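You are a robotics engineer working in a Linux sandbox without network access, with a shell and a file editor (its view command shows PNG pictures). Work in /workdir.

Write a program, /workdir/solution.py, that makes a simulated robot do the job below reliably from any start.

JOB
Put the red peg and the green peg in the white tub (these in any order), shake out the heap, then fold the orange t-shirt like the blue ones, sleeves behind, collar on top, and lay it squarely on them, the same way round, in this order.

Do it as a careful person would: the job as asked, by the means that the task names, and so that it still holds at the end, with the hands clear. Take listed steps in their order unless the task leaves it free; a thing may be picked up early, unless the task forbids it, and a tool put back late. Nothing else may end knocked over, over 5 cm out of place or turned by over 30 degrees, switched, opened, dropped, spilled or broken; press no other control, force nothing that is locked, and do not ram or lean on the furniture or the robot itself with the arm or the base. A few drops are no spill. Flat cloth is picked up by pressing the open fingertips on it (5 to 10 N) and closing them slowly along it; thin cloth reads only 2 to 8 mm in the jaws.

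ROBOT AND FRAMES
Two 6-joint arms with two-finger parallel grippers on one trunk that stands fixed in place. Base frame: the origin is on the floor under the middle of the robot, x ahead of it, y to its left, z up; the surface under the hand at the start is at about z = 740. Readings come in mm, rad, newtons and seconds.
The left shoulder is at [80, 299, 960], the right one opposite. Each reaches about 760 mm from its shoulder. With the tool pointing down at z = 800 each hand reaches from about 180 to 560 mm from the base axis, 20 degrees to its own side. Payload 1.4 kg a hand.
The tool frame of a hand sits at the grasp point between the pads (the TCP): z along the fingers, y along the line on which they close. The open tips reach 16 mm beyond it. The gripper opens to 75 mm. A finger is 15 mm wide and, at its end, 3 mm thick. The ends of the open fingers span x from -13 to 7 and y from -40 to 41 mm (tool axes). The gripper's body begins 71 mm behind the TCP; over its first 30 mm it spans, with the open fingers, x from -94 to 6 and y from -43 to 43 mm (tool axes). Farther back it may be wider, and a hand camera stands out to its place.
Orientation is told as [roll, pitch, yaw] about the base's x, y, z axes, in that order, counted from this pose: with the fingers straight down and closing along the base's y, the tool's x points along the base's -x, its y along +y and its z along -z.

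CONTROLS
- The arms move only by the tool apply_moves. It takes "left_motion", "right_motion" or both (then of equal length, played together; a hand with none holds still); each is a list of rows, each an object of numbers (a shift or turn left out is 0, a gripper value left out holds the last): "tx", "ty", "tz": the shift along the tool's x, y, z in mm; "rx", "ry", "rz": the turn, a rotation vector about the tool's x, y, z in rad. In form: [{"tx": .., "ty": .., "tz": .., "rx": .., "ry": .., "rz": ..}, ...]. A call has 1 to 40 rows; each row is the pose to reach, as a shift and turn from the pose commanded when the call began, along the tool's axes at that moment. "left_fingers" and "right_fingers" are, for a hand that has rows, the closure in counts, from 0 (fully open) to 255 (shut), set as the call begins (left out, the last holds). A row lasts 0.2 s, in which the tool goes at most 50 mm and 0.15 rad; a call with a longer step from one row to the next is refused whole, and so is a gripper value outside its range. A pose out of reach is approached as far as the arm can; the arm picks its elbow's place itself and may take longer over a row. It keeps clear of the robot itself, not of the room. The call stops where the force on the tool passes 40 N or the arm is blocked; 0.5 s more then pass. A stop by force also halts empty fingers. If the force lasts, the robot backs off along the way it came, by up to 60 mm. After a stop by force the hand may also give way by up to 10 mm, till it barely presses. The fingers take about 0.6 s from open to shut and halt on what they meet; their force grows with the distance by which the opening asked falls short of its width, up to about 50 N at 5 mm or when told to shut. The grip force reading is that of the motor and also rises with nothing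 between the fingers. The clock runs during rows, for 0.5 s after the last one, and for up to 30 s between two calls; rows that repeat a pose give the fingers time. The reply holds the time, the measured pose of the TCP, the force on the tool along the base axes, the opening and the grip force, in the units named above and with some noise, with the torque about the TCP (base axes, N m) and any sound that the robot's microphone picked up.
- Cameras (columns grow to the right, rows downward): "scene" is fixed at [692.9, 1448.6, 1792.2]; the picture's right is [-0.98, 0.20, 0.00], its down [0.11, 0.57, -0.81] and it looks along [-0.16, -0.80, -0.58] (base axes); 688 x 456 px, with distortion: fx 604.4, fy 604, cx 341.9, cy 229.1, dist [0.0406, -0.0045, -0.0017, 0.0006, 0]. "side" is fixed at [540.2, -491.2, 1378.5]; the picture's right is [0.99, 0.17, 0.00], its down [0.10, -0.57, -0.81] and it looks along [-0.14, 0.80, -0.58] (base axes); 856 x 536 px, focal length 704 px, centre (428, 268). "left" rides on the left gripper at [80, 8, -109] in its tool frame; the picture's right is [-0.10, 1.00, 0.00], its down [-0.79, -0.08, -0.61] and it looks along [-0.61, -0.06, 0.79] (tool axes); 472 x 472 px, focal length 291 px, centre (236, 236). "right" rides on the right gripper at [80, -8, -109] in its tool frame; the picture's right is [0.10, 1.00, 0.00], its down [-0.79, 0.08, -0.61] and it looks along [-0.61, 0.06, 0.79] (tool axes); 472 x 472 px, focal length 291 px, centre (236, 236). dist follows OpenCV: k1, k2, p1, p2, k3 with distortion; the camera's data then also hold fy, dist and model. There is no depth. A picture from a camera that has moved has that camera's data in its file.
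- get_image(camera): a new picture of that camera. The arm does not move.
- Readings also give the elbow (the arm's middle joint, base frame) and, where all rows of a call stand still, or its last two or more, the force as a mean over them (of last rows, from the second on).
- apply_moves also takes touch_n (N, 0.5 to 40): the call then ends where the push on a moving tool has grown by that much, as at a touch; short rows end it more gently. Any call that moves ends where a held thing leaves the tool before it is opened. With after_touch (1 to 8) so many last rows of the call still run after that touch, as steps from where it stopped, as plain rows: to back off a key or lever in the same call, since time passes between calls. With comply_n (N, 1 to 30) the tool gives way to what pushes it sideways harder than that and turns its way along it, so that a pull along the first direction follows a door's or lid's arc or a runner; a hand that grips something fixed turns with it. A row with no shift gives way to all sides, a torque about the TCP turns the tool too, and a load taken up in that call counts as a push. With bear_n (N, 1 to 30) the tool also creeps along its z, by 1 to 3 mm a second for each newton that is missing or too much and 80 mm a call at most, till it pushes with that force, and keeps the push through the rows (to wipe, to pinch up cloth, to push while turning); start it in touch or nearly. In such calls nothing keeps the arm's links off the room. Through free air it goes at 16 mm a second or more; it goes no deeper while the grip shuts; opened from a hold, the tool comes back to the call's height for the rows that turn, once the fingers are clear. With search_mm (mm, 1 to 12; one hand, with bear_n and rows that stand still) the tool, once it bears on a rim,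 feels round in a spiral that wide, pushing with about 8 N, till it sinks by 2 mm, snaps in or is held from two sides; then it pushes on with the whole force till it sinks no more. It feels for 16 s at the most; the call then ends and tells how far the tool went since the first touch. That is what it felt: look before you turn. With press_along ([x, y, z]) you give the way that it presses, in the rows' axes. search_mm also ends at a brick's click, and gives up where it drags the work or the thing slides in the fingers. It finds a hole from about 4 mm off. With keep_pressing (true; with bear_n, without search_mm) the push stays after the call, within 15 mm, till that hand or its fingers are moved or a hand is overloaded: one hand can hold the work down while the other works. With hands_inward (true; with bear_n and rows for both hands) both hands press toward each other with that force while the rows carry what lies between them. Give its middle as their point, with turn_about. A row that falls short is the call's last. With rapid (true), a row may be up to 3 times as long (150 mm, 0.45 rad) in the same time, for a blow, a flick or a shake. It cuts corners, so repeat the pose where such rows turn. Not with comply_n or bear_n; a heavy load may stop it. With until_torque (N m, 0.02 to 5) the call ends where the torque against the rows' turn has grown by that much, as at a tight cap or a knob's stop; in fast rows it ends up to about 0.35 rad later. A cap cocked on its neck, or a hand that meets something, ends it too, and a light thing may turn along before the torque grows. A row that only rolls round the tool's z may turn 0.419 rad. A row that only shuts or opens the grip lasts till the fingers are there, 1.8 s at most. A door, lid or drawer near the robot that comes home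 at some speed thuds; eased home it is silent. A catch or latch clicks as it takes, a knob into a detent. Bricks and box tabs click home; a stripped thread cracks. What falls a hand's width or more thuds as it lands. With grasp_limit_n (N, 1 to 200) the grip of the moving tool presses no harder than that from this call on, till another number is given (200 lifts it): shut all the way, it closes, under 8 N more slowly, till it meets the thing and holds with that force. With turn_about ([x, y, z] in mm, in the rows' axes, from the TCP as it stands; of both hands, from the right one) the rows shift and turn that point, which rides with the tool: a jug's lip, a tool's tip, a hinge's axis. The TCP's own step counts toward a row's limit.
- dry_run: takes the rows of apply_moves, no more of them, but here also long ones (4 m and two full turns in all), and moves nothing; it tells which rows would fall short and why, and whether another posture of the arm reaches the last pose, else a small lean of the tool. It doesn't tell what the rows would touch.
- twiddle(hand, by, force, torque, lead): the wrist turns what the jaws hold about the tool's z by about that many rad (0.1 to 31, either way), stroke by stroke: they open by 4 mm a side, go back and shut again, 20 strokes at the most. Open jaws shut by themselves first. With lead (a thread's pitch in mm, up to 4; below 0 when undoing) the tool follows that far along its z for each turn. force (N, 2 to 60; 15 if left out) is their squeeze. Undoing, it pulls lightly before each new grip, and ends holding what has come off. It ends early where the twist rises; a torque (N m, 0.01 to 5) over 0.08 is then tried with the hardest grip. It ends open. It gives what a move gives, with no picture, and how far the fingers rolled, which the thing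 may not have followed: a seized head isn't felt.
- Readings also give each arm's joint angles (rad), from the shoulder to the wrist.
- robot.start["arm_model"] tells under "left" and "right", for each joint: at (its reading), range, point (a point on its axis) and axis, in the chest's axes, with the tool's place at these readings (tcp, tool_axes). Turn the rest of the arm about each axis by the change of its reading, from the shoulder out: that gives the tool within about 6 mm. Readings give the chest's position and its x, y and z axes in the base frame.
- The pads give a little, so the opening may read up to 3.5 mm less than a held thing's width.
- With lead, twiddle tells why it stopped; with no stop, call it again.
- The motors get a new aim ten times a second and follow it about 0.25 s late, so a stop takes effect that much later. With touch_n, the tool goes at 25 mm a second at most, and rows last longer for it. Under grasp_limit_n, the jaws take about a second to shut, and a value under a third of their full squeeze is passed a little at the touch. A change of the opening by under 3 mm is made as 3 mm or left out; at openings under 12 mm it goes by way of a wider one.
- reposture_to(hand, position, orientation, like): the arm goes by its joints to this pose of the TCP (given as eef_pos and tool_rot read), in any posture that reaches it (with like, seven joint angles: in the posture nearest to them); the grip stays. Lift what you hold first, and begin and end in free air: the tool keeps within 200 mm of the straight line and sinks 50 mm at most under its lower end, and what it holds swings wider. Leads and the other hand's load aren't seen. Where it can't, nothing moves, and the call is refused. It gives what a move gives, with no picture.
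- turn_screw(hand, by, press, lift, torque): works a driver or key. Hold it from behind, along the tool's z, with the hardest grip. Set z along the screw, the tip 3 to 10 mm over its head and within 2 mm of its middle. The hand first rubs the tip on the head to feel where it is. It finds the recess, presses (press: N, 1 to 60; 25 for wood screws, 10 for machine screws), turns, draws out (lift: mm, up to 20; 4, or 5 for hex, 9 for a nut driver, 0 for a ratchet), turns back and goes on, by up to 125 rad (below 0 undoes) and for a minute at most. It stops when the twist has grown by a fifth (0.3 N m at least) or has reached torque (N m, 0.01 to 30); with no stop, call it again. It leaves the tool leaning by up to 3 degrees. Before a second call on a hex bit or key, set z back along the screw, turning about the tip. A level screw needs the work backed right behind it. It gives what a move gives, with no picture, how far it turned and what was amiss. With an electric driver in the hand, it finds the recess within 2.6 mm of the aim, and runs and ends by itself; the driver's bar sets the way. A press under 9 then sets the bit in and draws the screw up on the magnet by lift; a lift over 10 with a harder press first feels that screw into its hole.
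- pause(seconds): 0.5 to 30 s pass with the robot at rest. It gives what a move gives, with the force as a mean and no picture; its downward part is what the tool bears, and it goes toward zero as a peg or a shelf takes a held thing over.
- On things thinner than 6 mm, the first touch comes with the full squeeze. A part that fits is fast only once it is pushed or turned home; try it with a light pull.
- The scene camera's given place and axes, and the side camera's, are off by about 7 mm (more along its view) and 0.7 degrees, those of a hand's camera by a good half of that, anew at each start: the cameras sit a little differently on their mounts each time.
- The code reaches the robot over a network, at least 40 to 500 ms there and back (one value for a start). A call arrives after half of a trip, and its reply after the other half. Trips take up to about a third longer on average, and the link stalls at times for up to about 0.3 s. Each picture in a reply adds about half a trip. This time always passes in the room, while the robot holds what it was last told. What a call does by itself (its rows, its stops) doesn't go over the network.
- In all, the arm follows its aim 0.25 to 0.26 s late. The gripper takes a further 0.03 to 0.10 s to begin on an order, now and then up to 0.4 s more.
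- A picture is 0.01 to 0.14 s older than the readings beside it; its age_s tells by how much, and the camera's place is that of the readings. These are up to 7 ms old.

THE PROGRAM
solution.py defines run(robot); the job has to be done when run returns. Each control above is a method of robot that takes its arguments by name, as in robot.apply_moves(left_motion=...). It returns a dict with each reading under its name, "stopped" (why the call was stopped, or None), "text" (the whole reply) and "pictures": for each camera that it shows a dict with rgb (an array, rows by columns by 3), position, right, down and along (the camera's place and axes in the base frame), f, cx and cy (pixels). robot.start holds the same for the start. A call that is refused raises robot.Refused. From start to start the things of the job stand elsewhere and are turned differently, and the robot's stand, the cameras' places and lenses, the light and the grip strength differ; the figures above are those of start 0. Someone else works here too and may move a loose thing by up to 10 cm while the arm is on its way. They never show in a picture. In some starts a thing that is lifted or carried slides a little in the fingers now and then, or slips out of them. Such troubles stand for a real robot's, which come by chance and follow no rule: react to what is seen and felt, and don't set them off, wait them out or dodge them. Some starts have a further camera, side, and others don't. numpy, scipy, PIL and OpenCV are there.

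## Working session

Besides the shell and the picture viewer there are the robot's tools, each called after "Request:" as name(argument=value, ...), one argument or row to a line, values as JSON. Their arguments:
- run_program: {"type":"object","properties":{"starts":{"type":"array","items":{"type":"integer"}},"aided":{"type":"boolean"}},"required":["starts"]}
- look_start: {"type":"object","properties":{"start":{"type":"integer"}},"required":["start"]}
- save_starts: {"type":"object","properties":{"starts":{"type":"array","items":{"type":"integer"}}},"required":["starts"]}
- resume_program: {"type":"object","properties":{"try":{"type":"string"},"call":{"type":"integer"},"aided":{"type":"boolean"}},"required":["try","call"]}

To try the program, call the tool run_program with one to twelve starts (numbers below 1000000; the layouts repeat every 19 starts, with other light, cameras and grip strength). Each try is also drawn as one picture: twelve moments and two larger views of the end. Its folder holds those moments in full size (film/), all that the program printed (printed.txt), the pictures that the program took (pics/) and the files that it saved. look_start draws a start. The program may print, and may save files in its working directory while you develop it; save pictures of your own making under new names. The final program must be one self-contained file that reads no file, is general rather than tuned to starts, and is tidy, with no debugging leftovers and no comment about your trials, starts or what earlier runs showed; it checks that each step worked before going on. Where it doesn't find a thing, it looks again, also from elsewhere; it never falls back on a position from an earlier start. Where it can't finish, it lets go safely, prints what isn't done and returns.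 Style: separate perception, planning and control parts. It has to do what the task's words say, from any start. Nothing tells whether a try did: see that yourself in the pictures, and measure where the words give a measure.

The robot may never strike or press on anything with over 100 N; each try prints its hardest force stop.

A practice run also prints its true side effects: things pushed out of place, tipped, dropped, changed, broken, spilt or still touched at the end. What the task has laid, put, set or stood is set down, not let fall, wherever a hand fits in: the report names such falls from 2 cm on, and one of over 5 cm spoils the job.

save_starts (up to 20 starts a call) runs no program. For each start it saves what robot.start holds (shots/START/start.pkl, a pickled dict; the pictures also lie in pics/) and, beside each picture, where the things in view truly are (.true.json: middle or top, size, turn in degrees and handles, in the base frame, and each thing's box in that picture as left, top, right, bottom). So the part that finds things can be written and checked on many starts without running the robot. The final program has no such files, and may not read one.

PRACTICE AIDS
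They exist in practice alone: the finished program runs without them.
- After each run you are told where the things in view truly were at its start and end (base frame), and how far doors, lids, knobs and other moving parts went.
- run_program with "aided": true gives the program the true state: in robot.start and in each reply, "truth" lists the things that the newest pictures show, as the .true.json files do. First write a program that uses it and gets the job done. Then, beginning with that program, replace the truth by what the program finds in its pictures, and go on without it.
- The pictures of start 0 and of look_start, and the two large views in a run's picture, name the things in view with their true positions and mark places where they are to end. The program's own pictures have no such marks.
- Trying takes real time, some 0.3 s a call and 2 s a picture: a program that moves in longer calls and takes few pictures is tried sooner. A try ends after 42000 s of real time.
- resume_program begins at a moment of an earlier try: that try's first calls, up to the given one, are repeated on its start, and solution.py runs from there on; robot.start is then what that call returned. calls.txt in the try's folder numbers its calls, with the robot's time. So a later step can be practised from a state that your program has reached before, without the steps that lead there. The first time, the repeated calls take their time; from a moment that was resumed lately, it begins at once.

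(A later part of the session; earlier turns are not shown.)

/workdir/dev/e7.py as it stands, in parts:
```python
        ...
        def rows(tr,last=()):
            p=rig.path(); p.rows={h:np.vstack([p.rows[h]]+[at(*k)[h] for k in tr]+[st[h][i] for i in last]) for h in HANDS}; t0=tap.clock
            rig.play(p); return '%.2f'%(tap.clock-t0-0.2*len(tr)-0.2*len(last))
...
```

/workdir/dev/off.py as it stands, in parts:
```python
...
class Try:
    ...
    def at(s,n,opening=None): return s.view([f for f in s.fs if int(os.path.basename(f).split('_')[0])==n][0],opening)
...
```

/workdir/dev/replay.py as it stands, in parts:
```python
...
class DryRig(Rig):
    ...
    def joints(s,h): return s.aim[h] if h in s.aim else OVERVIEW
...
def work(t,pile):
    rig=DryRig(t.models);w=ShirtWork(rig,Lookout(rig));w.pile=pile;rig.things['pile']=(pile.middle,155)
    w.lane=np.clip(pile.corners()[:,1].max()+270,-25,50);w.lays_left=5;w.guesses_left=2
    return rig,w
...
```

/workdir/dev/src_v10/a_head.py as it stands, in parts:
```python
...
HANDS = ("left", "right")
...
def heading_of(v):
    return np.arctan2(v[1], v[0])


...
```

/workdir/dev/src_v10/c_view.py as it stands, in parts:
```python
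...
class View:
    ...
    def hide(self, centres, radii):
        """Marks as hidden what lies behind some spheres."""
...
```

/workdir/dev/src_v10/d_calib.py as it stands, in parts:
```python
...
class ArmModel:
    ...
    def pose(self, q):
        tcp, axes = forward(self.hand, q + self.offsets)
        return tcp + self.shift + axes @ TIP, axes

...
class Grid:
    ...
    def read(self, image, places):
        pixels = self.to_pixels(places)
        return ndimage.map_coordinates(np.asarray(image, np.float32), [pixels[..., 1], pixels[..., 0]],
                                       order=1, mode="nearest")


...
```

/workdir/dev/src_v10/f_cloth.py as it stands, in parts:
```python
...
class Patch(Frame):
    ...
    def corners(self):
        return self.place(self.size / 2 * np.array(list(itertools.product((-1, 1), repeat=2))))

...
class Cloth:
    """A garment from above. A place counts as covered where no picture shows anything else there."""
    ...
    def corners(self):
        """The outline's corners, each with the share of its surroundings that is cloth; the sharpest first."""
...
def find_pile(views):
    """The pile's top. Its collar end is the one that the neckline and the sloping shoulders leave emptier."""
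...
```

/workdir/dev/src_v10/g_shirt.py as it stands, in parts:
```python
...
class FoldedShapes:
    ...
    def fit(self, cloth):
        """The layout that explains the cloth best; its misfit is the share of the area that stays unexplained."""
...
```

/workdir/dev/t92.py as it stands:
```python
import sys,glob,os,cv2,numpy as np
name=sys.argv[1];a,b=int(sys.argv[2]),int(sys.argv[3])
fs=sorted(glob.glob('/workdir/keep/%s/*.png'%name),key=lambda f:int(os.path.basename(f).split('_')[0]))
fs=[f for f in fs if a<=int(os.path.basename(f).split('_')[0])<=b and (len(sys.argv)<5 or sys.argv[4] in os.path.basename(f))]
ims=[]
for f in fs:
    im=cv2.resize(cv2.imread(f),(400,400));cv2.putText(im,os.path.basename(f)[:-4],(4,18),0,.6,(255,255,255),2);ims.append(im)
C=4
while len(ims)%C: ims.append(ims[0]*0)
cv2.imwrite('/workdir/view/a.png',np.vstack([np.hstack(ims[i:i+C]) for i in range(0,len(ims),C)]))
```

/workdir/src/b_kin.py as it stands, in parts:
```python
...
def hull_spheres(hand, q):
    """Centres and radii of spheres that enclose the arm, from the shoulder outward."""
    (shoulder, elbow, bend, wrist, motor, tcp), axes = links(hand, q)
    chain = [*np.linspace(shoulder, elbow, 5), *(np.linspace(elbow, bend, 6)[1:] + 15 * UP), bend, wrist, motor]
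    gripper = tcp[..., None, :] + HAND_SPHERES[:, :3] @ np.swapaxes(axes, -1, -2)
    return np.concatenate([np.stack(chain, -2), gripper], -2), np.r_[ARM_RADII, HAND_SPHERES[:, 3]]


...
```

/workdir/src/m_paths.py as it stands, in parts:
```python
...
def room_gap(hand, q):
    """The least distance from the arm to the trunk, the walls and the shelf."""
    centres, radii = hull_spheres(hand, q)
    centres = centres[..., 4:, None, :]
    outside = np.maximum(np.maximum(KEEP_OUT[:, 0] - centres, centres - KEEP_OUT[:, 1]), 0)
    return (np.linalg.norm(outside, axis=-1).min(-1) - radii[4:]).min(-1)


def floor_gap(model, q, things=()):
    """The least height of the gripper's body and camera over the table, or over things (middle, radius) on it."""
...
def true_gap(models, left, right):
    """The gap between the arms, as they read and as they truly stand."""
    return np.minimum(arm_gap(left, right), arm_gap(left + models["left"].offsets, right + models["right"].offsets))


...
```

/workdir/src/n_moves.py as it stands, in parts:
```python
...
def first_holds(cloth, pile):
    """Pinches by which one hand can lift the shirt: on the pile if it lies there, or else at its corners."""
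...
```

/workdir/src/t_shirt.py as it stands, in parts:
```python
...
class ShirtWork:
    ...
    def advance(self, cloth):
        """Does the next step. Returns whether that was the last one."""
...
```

View /workdir/view/b.png

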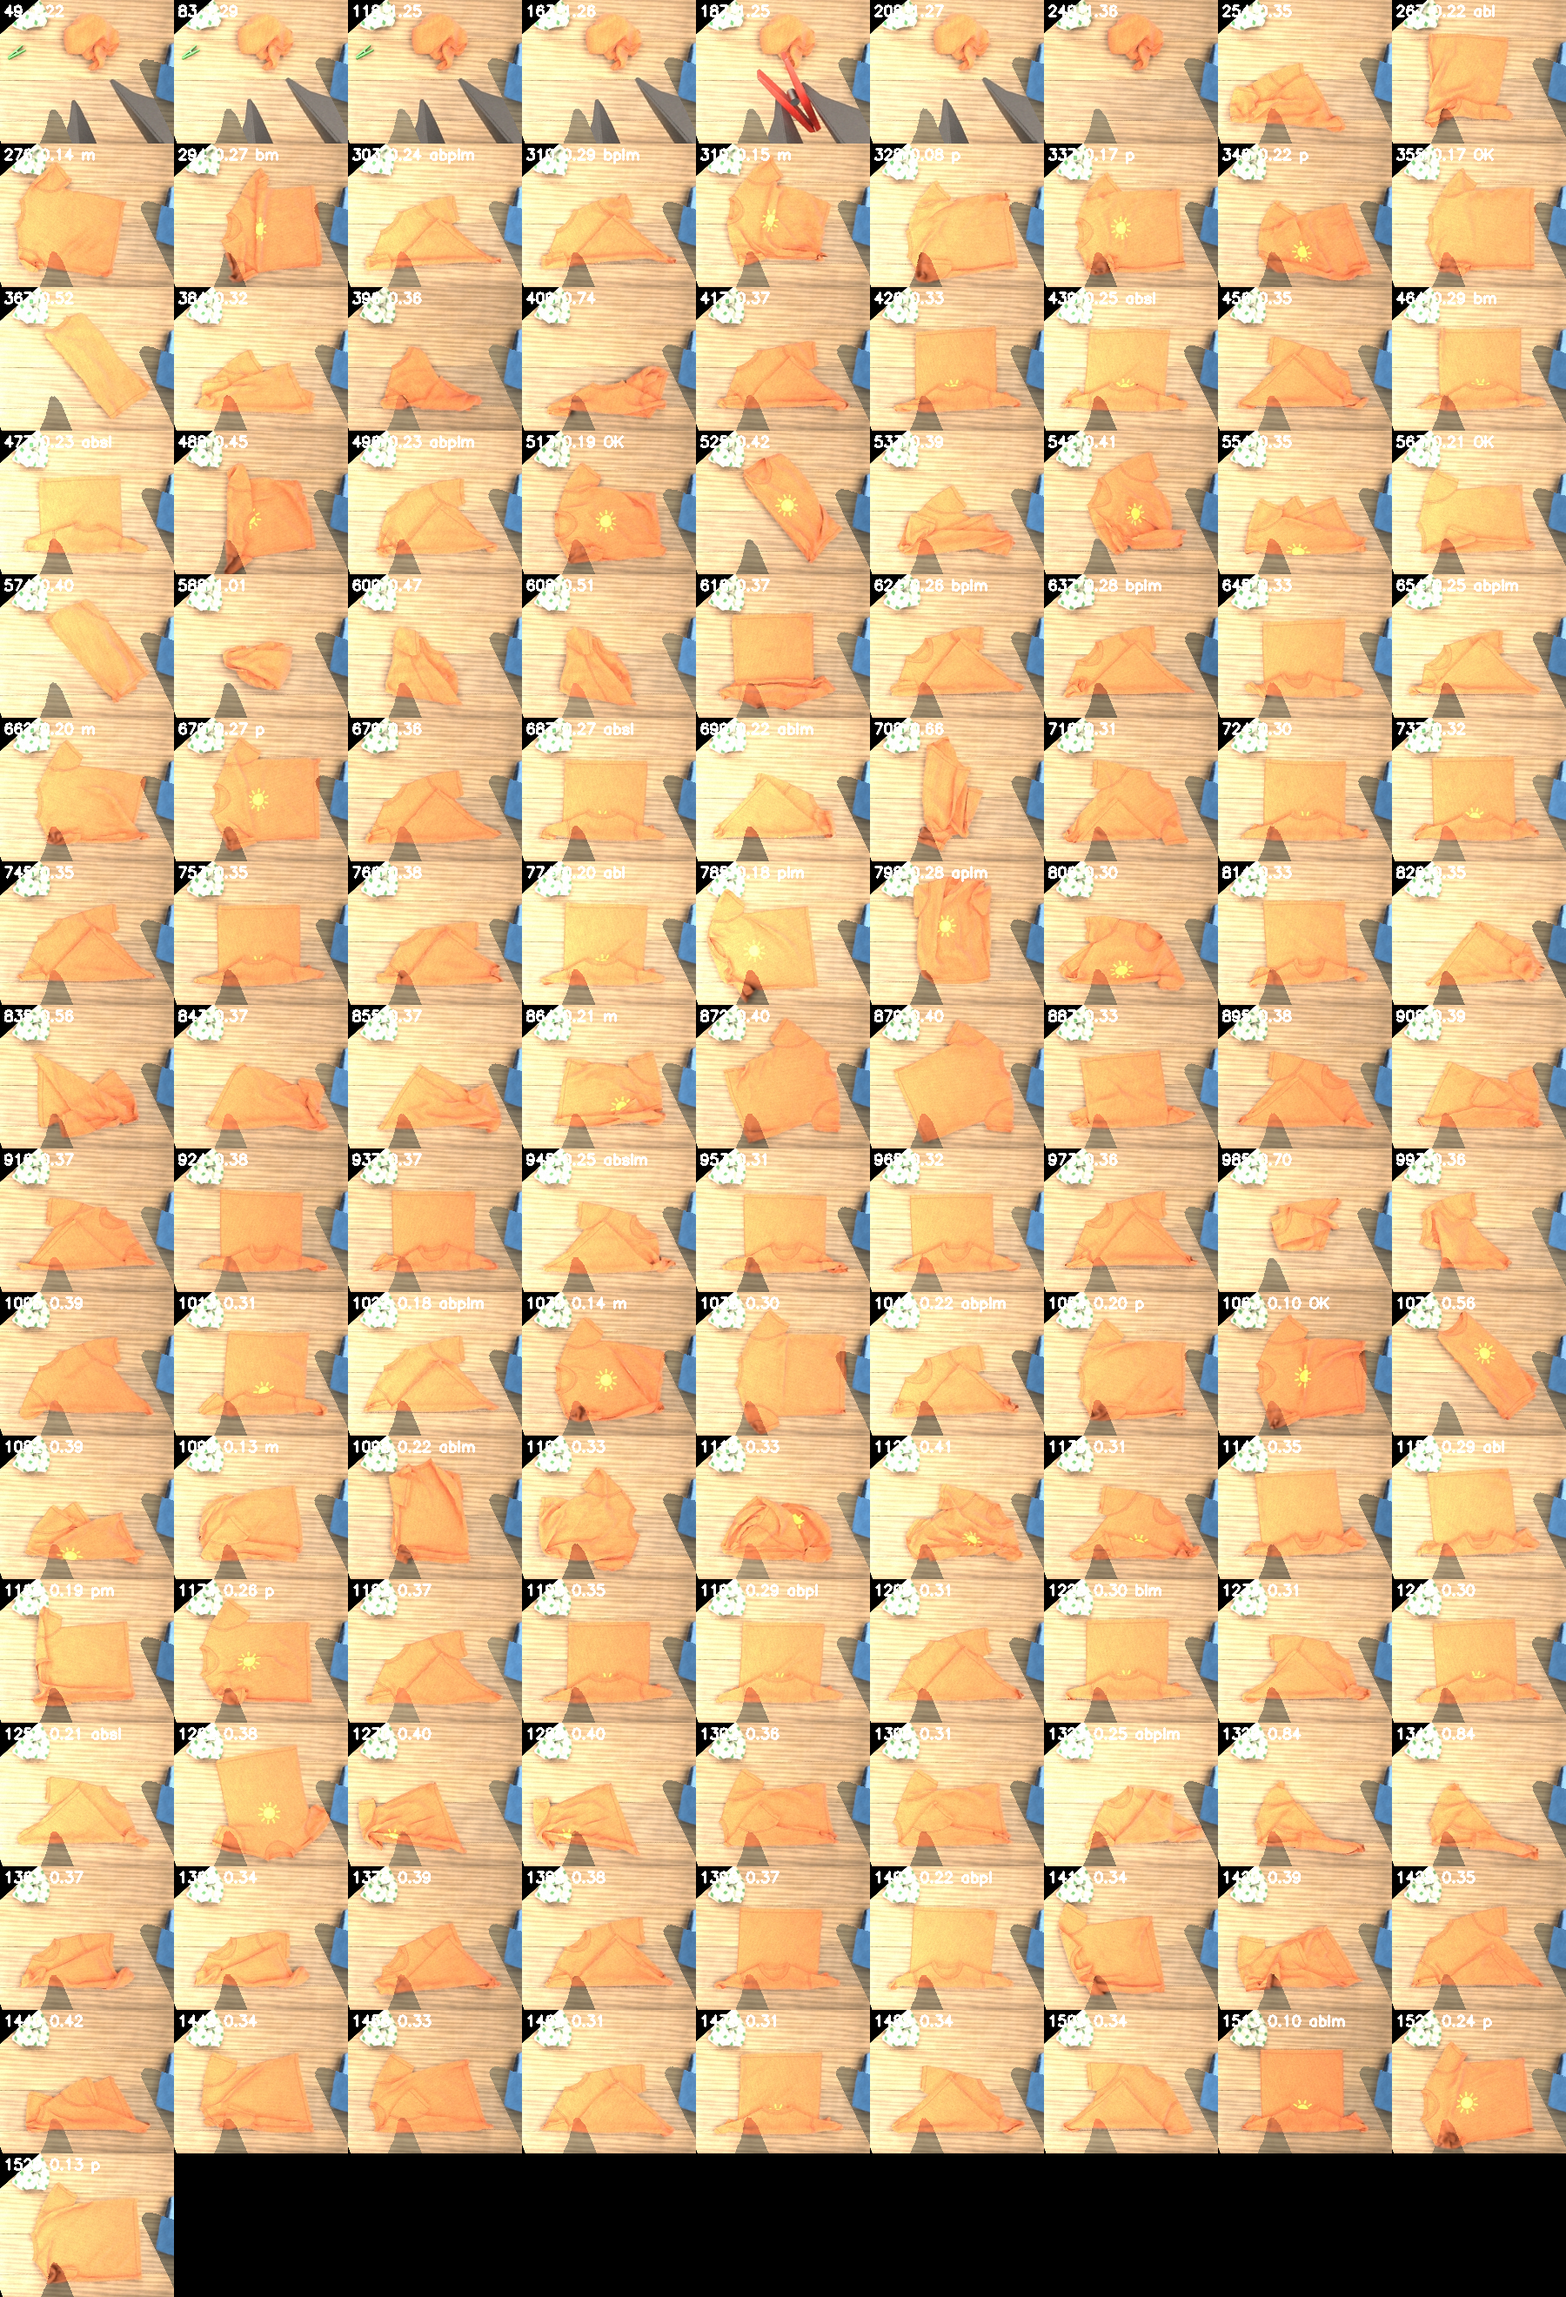

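View /workdir/view/a.png

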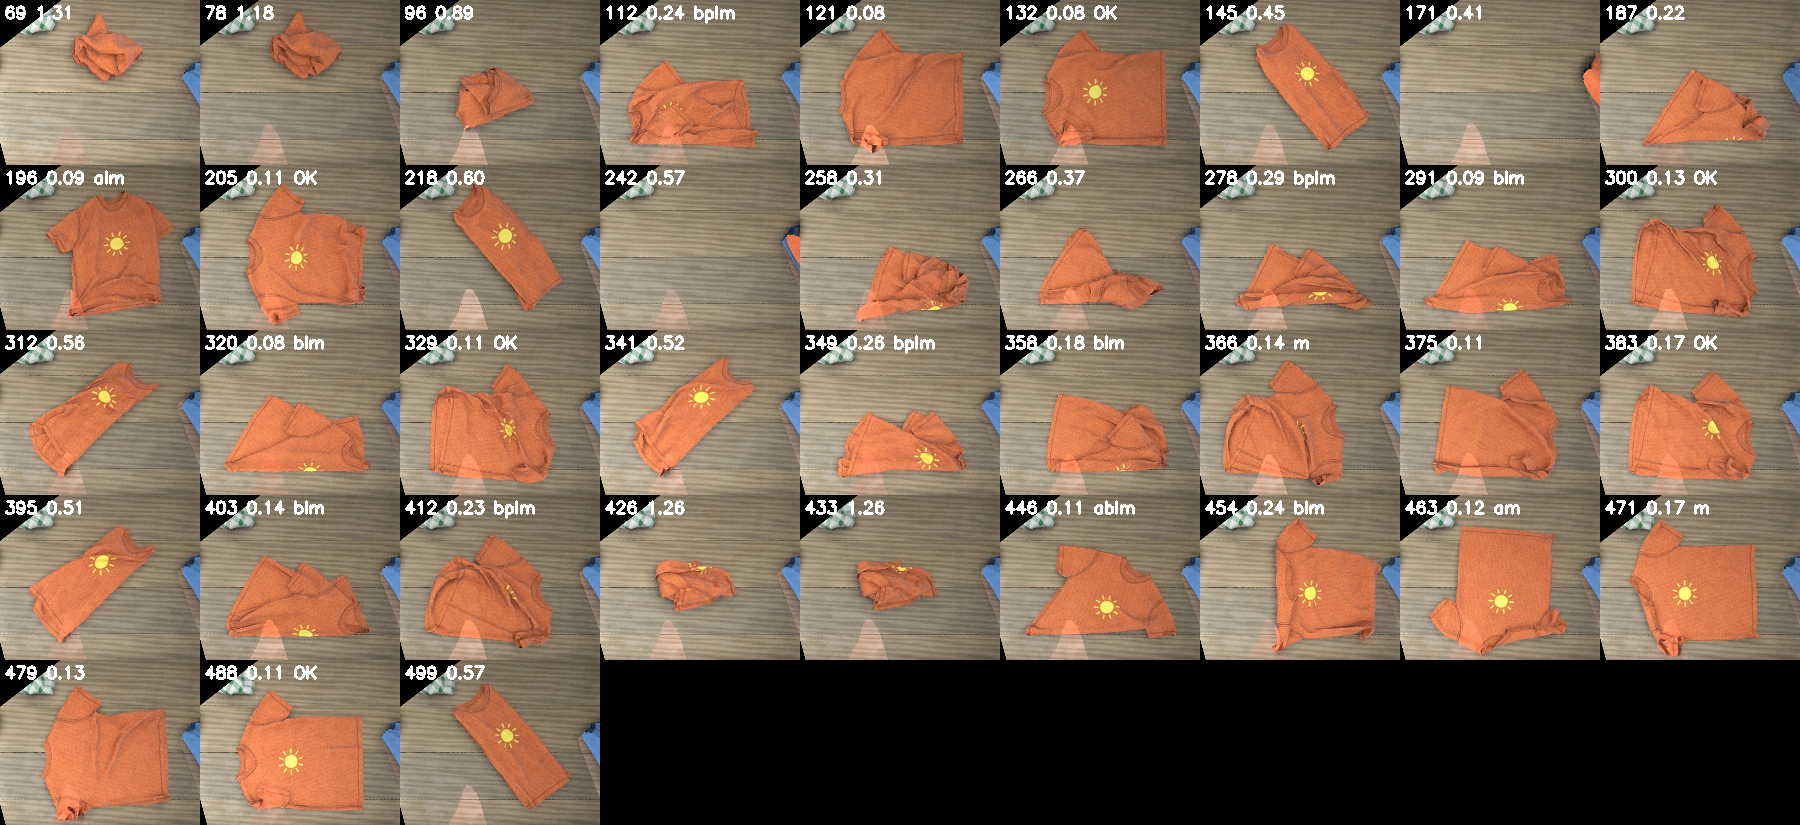

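```bash
cd /workdir && sed -n 215,240p runs/054_start192/calls.txt; ls keep/054_start192 | awk -F_ '($1>=215&&$1<=290)' | tr '\n' ' '; grep -c get_image runs/054_start192/calls.txt; head -233 runs/054_start192/calls.txt | grep -c get_image; ls keep/054_start192 | grep -v ^000 | sed -n 55,70p
```

```text
215 505.6 s apply_moves
216 510.9 s apply_moves
217 512.2 s apply_moves
218 512.4 s get_image
219 512.6 s get_image
220 518.5 s apply_moves
221 520.3 s apply_moves
222 523.4 s apply_moves
223 526.9 s apply_moves
224 532.4 s apply_moves
225 533.7 s apply_moves
226 533.9 s get_image
227 534.2 s get_image
228 540.0 s apply_moves
229 541.8 s apply_moves
230 545.1 s apply_moves
231 548.6 s apply_moves
232 550.6 s apply_moves
233 555.5 s apply_moves
234 556.4 s reposture_to
235 557.3 s reposture_to
236 558.6 s apply_moves
237 558.8 s get_image
238 559.0 s get_image
239 563.4 s apply_moves
240 565.0 s apply_moves
215_right.png 218_left.png 219_right.png 234_left.png 237_right.png 239_right.png 242_left.png 243_right.png 245_right.png 250_left.png 258_left.png 259_right.png 266_left.png 267_right.png 278_left.png 279_right.png 284_left.png 124
67
218_left.png
219_right.png
234_left.png
237_right.png
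239_right.png
242_left.png
243_right.png
245_right.png
250_left.png
258_left.png
259_right.png
266_left.png
267_right.png
278_left.png
279_right.png
284_left.png
```

```bash
cd /workdir && sed -n 54,86p runs/054_start192/calls.txt | tr '\n' ';'; echo; ls keep/054_start192 | awk -F_ '($1>=55&&$1<=115)' | tr '\n' ' '; ls runs/054_start192/film; cat > dev/t93.py <<'E'
exec(open('/workdir/dev/replay.py').read())
np.set_printoptions(suppress=True,linewidth=200)
t=Try(sys.argv[1]);pile=find_pile([t.at(int(sys.argv[2]))]);print(pile.corners().round().tolist())
rig,w=work(t,pile);w.misses=int(sys.argv[3]);w.lays_left=int(os.environ.get('LAYS',5))
V=[t.at(int(n),75) for n in sys.argv[4:]]
c=Cloth(V);L=w.shapes.fit(c);print(c.outline_seen,'misfit',L.misfit,'lane',w.lane)
print([(g.point.round(),round(np.degrees(g.jaw))) for g in first_holds(c,pile)])
try: w.advance(c)
except Stop: pass
for path,o in rig.log[:4]:
    print('--',o)
    for h in HANDS:
      if np.ptp(path.rows[h],axis=0).max()>1e-6:
        for i,q in enumerate(path.rows[h]):
            tip,ax=t.models[h].pose(q)
            print(h[0],i,tip.round(),'fing',ax[:,2].round(2),'jaw',round(np.degrees(heading_of(ax[:,1]))),q.round(2),'room %.0f floor %.0f arms %.0f'%(room_gap(h,q),floor_gap(t.models[h],q),true_gap(t.models,path.rows['left'][i],path.rows['right'][i])))
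E

```

```text
54 65.1 s get_image;55 66.2 s apply_moves;56 70.1 s apply_moves;57 70.3 s get_image;58 73.7 s apply_moves;59 73.9 s get_image;60 74.2 s get_image;61 79.7 s apply_moves;62 81.4 s apply_moves;63 82.9 s apply_moves;64 88.0 s apply_moves;65 89.4 s apply_moves;66 89.6 s get_image;67 89.8 s get_image;68 93.2 s apply_moves;69 94.9 s apply_moves;70 101.6 s apply_moves;71 101.8 s get_image;72 104.6 s apply_moves;73 105.4 s reposture_to;74 106.3 s apply_moves;75 109.8 s apply_moves;76 114.6 s apply_moves;77 116.2 s apply_moves;78 119.8 s apply_moves;79 121.1 s apply_moves;80 121.3 s get_image;81 121.5 s get_image;82 127.0 s apply_moves;83 128.7 s apply_moves;84 136.9 s apply_moves;85 137.1 s get_image;86 141.5 s apply_moves;
056_left.png 063_left.png 067_right.png 069_left.png 070_right.png 078_left.png 079_right.png 085_left.png 096_left.png 097_right.png 103_right.png 112_left.png 113_right.png 00_0s.png
01_45s.png
02_88s.png
03_137s.png
04_196s.png
05_293s.png
06_365s.png
07_511s.png
08_713s.png
09_880s.png
10_1033s.png
11_1202s.png
```

```bash
cd /workdir && cat > dev/t103.py <<'E'
exec(open('/workdir/dev/replay.py').read())
np.set_printoptions(suppress=True,linewidth=200)
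t=Try('054_start192');pile=find_pile([t.at(67)]);print(pile.corners().round().tolist())
rig,w=work(t,pile);w.misses=1;w.lays_left=0
c=Cloth([t.at(78,75),t.at(79,75)])
def look(cam):
    v=t.at(85,75);print('camera',cam,v.joints.round(2),rig.aim[cam].round(2));v.hide(*hull_spheres('right',rig.aim['right']+t.models['right'].offsets));return v
rig.look=look
try: w.advance(c)
except Trouble as e: print(e)
for path,o in rig.log[2:5]:
    print('--',o)
    for h in HANDS:
        for i,q in list(enumerate(path.rows[h]))[(0 if np.ptp(path.rows[h],axis=0).max()>1e-6 and o else -1):]:
            tip,ax=t.models[h].pose(q)
            print(h[0],i,tip.round(),'fing',ax[:,2].round(2),'jaw',round(np.degrees(heading_of(ax[:,1]))),q.round(2),'room %.0f floor %.0f arms %.0f'%(room_gap(h,q),floor_gap(t.models[h],q),true_gap(t.models,path.rows['left'][i],path.rows['right'][i])))
pickle.dump([(p.rows,o) for p,o in rig.log],open('/tmp/p192.pkl','wb'))
E
python3 dev/t103.py; python3 dev/t92.py 054_start192 69 103
```

```text
[[609.0, -418.0], [411.0, -534.0], [514.0, -257.0], [317.0, -373.0]]
camera left [ 0.8  -0.44  1.47  1.4   1.9  -1.9 ] [ 0.8  -0.44  1.48  1.4   1.9  -1.9 ]
-- {}
l 30 [ 303.  194. 1202.] fing [ 0.64 -0.25 -0.73] jaw -65 [ 0.8  -0.44  1.48  1.4   1.9  -1.9 ] room 147 floor 463 arms 322
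r 30 [ 400. -202.  850.] fing [ 0.13  0.04 -0.99] jaw 106 [0.28 0.38 1.8  0.77 1.57 0.02] room 72 floor 181 arms 322
-- {'left': 44.0}
l 0 [ 303.  194. 1202.] fing [ 0.64 -0.25 -0.73] jaw -65 [ 0.8  -0.44  1.48  1.4   1.9  -1.9 ] room 147 floor 463 arms 322
l 1 [ 310.  189. 1193.] fing [ 0.62 -0.24 -0.75] jaw -59 [ 0.79 -0.4   1.48  1.39  1.89 -1.81] room 151 floor 460 arms 310
l 2 [ 318.  182. 1179.] fing [ 0.6  -0.23 -0.77] jaw -50 [ 0.78 -0.35  1.48  1.37  1.88 -1.69] room 151 floor 452 arms 294
l 3 [ 330.  171. 1156.] fing [ 0.56 -0.21 -0.8 ] jaw -37 [ 0.77 -0.27  1.48  1.34  1.86 -1.51] room 149 floor 433 arms 271
l 4 [ 344.  158. 1122.] fing [ 0.51 -0.18 -0.84] jaw -19 [ 0.75 -0.16  1.48  1.3   1.83 -1.26] room 153 floor 407 arms 245
l 5 [ 356.  141. 1077.] fing [ 0.44 -0.14 -0.89] jaw 1 [ 0.72 -0.02  1.47  1.25  1.79 -0.95] room 157 floor 374 arms 215
l 6 [ 366.  123. 1024.] fing [ 0.36 -0.11 -0.93] jaw 21 [ 0.69  0.13  1.47  1.19  1.76 -0.61] room 160 floor 334 arms 179
l 7 [371. 106. 970.] fing [ 0.27 -0.07 -0.96] jaw 41 [ 0.66  0.29  1.47  1.13  1.72 -0.27] room 139 floor 291 arms 146
l 8 [373.  91. 920.] fing [ 0.18 -0.05 -0.98] jaw 59 [0.64 0.42 1.47 1.08 1.68 0.04] room 110 floor 248 arms 136
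l 9 [374.  81. 880.] fing [ 0.11 -0.03 -0.99] jaw 74 [0.61 0.54 1.46 1.04 1.66 0.29] room 80 floor 210 arms 121
l 10 [375.  74. 850.] fing [ 0.06 -0.01 -1.  ] jaw 85 [0.6  0.62 1.46 1.01 1.64 0.47] room 63 floor 180 arms 120
l 11 [375.  70. 830.] fing [ 0.02 -0.01 -1.  ] jaw 93 [0.59 0.67 1.46 0.99 1.62 0.59] room 57 floor 160 arms 123
l 12 [375.  68. 816.] fing [ 0.  0. -1.] jaw 98 [0.58 0.71 1.46 0.98 1.61 0.68] room 55 floor 146 arms 126
l 13 [375.  68. 788.] fing [-0.  0. -1.] jaw 98 [0.58 0.75 1.5  0.9  1.61 0.68] room 51 floor 118 arms 123
l 14 [375.  68. 761.] fing [-0.  0. -1.] jaw 98 [0.58 0.8  1.53 0.81 1.61 0.68] room 51 floor 90 arms 125
l 15 [375.  68. 751.] fing [-0.  0. -1.] jaw 98 [0.58 0.82 1.54 0.78 1.61 0.68] room 51 floor 80 arms 126
l 16 [375.  68. 741.] fing [ 0. -0. -1.] jaw 98 [0.58 0.84 1.55 0.76 1.61 0.68] room 51 floor 70 arms 128
l 17 [375.  68. 741.] fing [ 0. -0. -1.] jaw 98 [0.58 0.84 1.55 0.76 1.61 0.68] room 51 floor 70 arms 128
l 18 [375.  68. 741.] fing [ 0. -0. -1.] jaw 98 [0.58 0.84 1.55 0.76 1.61 0.68] room 51 floor 70 arms 128
r 18 [ 400. -202.  850.] fing [ 0.13  0.04 -0.99] jaw 106 [0.28 0.38 1.8  0.77 1.57 0.02] room 72 floor 181 arms 128
-- {'left': 0}
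l 0 [375.  68. 741.] fing [ 0. -0. -1.] jaw 98 [0.58 0.84 1.55 0.76 1.61 0.68] room 51 floor 70 arms 128
l 1 [375.  68. 741.] fing [ 0. -0. -1.] jaw 98 [0.58 0.84 1.55 0.76 1.61 0.68] room 51 floor 70 arms 128
l 2 [375.  68. 741.] fing [ 0. -0. -1.] jaw 98 [0.58 0.84 1.55 0.76 1.61 0.68] room 51 floor 70 arms 128
l 3 [375.  68. 741.] fing [ 0. -0. -1.] jaw 98 [0.58 0.84 1.55 0.76 1.61 0.68] room 51 floor 70 arms 128
l 4 [375.  68. 741.] fing [ 0. -0. -1.] jaw 98 [0.58 0.84 1.55 0.76 1.61 0.68] room 51 floor 70 arms 128
l 5 [375.  68. 756.] fing [ 0. -0. -1.] jaw 98 [0.58 0.81 1.54 0.8  1.61 0.68] room 51 floor 86 arms 125
r 5 [ 400. -202.  850.] fing [ 0.13  0.04 -0.99] jaw 106 [0.28 0.38 1.8  0.77 1.57 0.02] room 72 floor 181 arms 125
```

View /workdir/view/a.png

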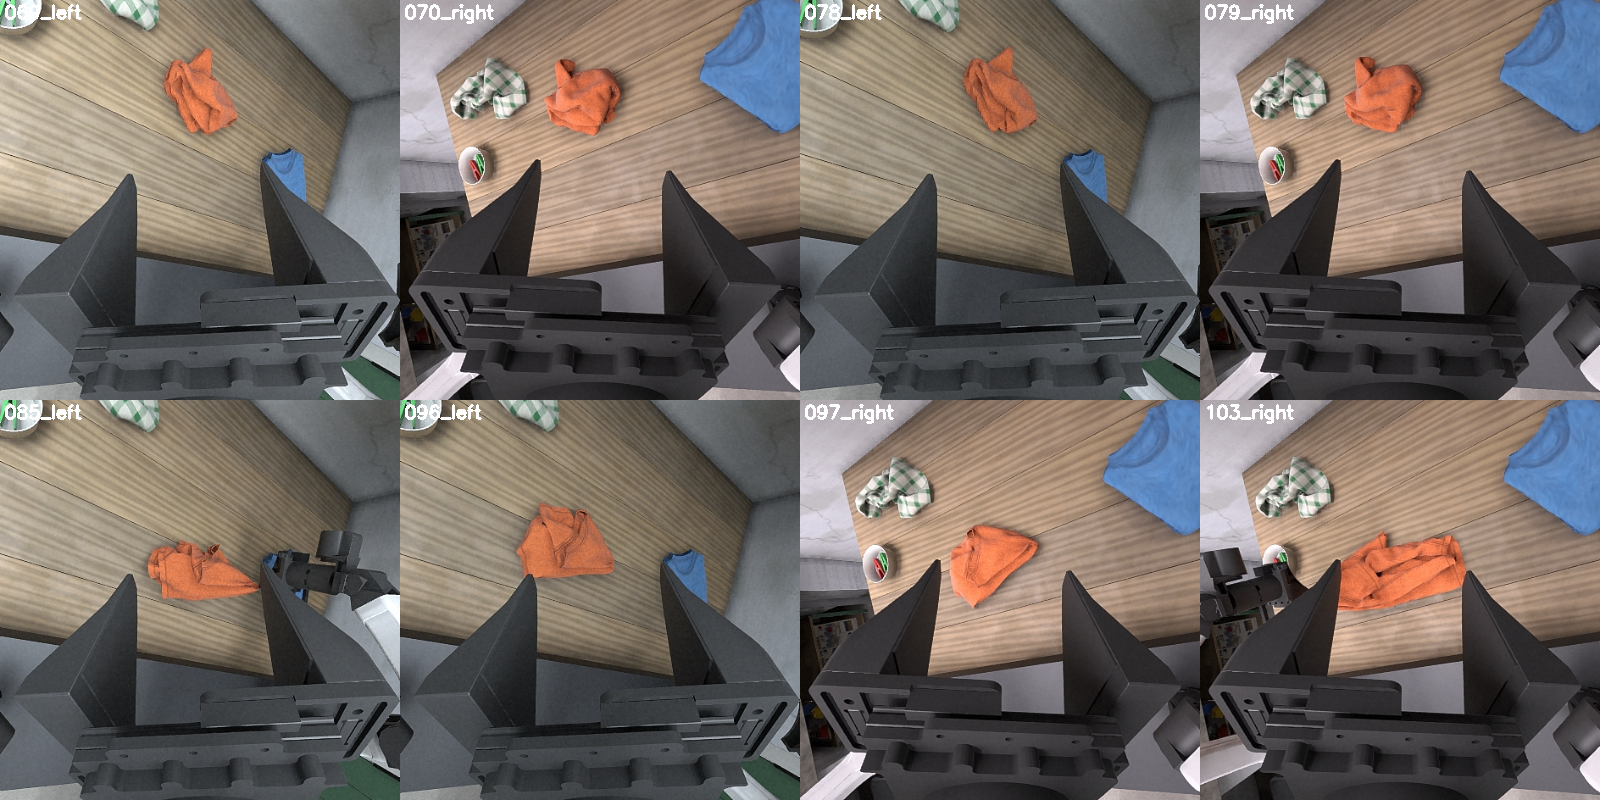

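```bash
cd /workdir && ls && wc -l src/*.py && cat runs/054_start192/printed.txt | head -80 && sed -n 55,85p runs/054_start192/calls.txt
```

```text
__pycache__
dev
keep
pics
runs
shots
solution.py
src
start0
view
    56 src/a_head.py
    94 src/b_kin.py
   108 src/c_view.py
   291 src/d_calib.py
    48 src/e_things.py
   133 src/f_cloth.py
   191 src/g_shirt.py
   256 src/m_paths.py
   222 src/n_moves.py
   166 src/r_rig.py
   186 src/s_job.py
   290 src/t_shirt.py
    36 src/u_run.py
  2077 total
Setback with the t-shirt: the cloth is not between the fingers.
Setback with the t-shirt: stopped in row 10 (left hand): the force on the tool passed its limit at 115 N (the readings are from after the stop); the commanded pose is now the measured one.
The folded t-shirt is off in its middle.
The folded t-shirt is off in its hump.
Setback with the t-shirt: stopped in row 14 (left hand): the held thing left the tool; the commanded pose is now the measured one.
Setback with the t-shirt: the cloth is not between the fingers.
Done.
55 66.2 s apply_moves
56 70.1 s apply_moves
57 70.3 s get_image
58 73.7 s apply_moves
59 73.9 s get_image
60 74.2 s get_image
61 79.7 s apply_moves
62 81.4 s apply_moves
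63 82.9 s apply_moves
64 88.0 s apply_moves
65 89.4 s apply_moves
66 89.6 s get_image
67 89.8 s get_image
68 93.2 s apply_moves
69 94.9 s apply_moves
70 101.6 s apply_moves
71 101.8 s get_image
72 104.6 s apply_moves
73 105.4 s reposture_to
74 106.3 s apply_moves
75 109.8 s apply_moves
76 114.6 s apply_moves
77 116.2 s apply_moves
78 119.8 s apply_moves
79 121.1 s apply_moves
80 121.3 s get_image
81 121.5 s get_image
82 127.0 s apply_moves
83 128.7 s apply_moves
84 136.9 s apply_moves
85 137.1 s get_image
```

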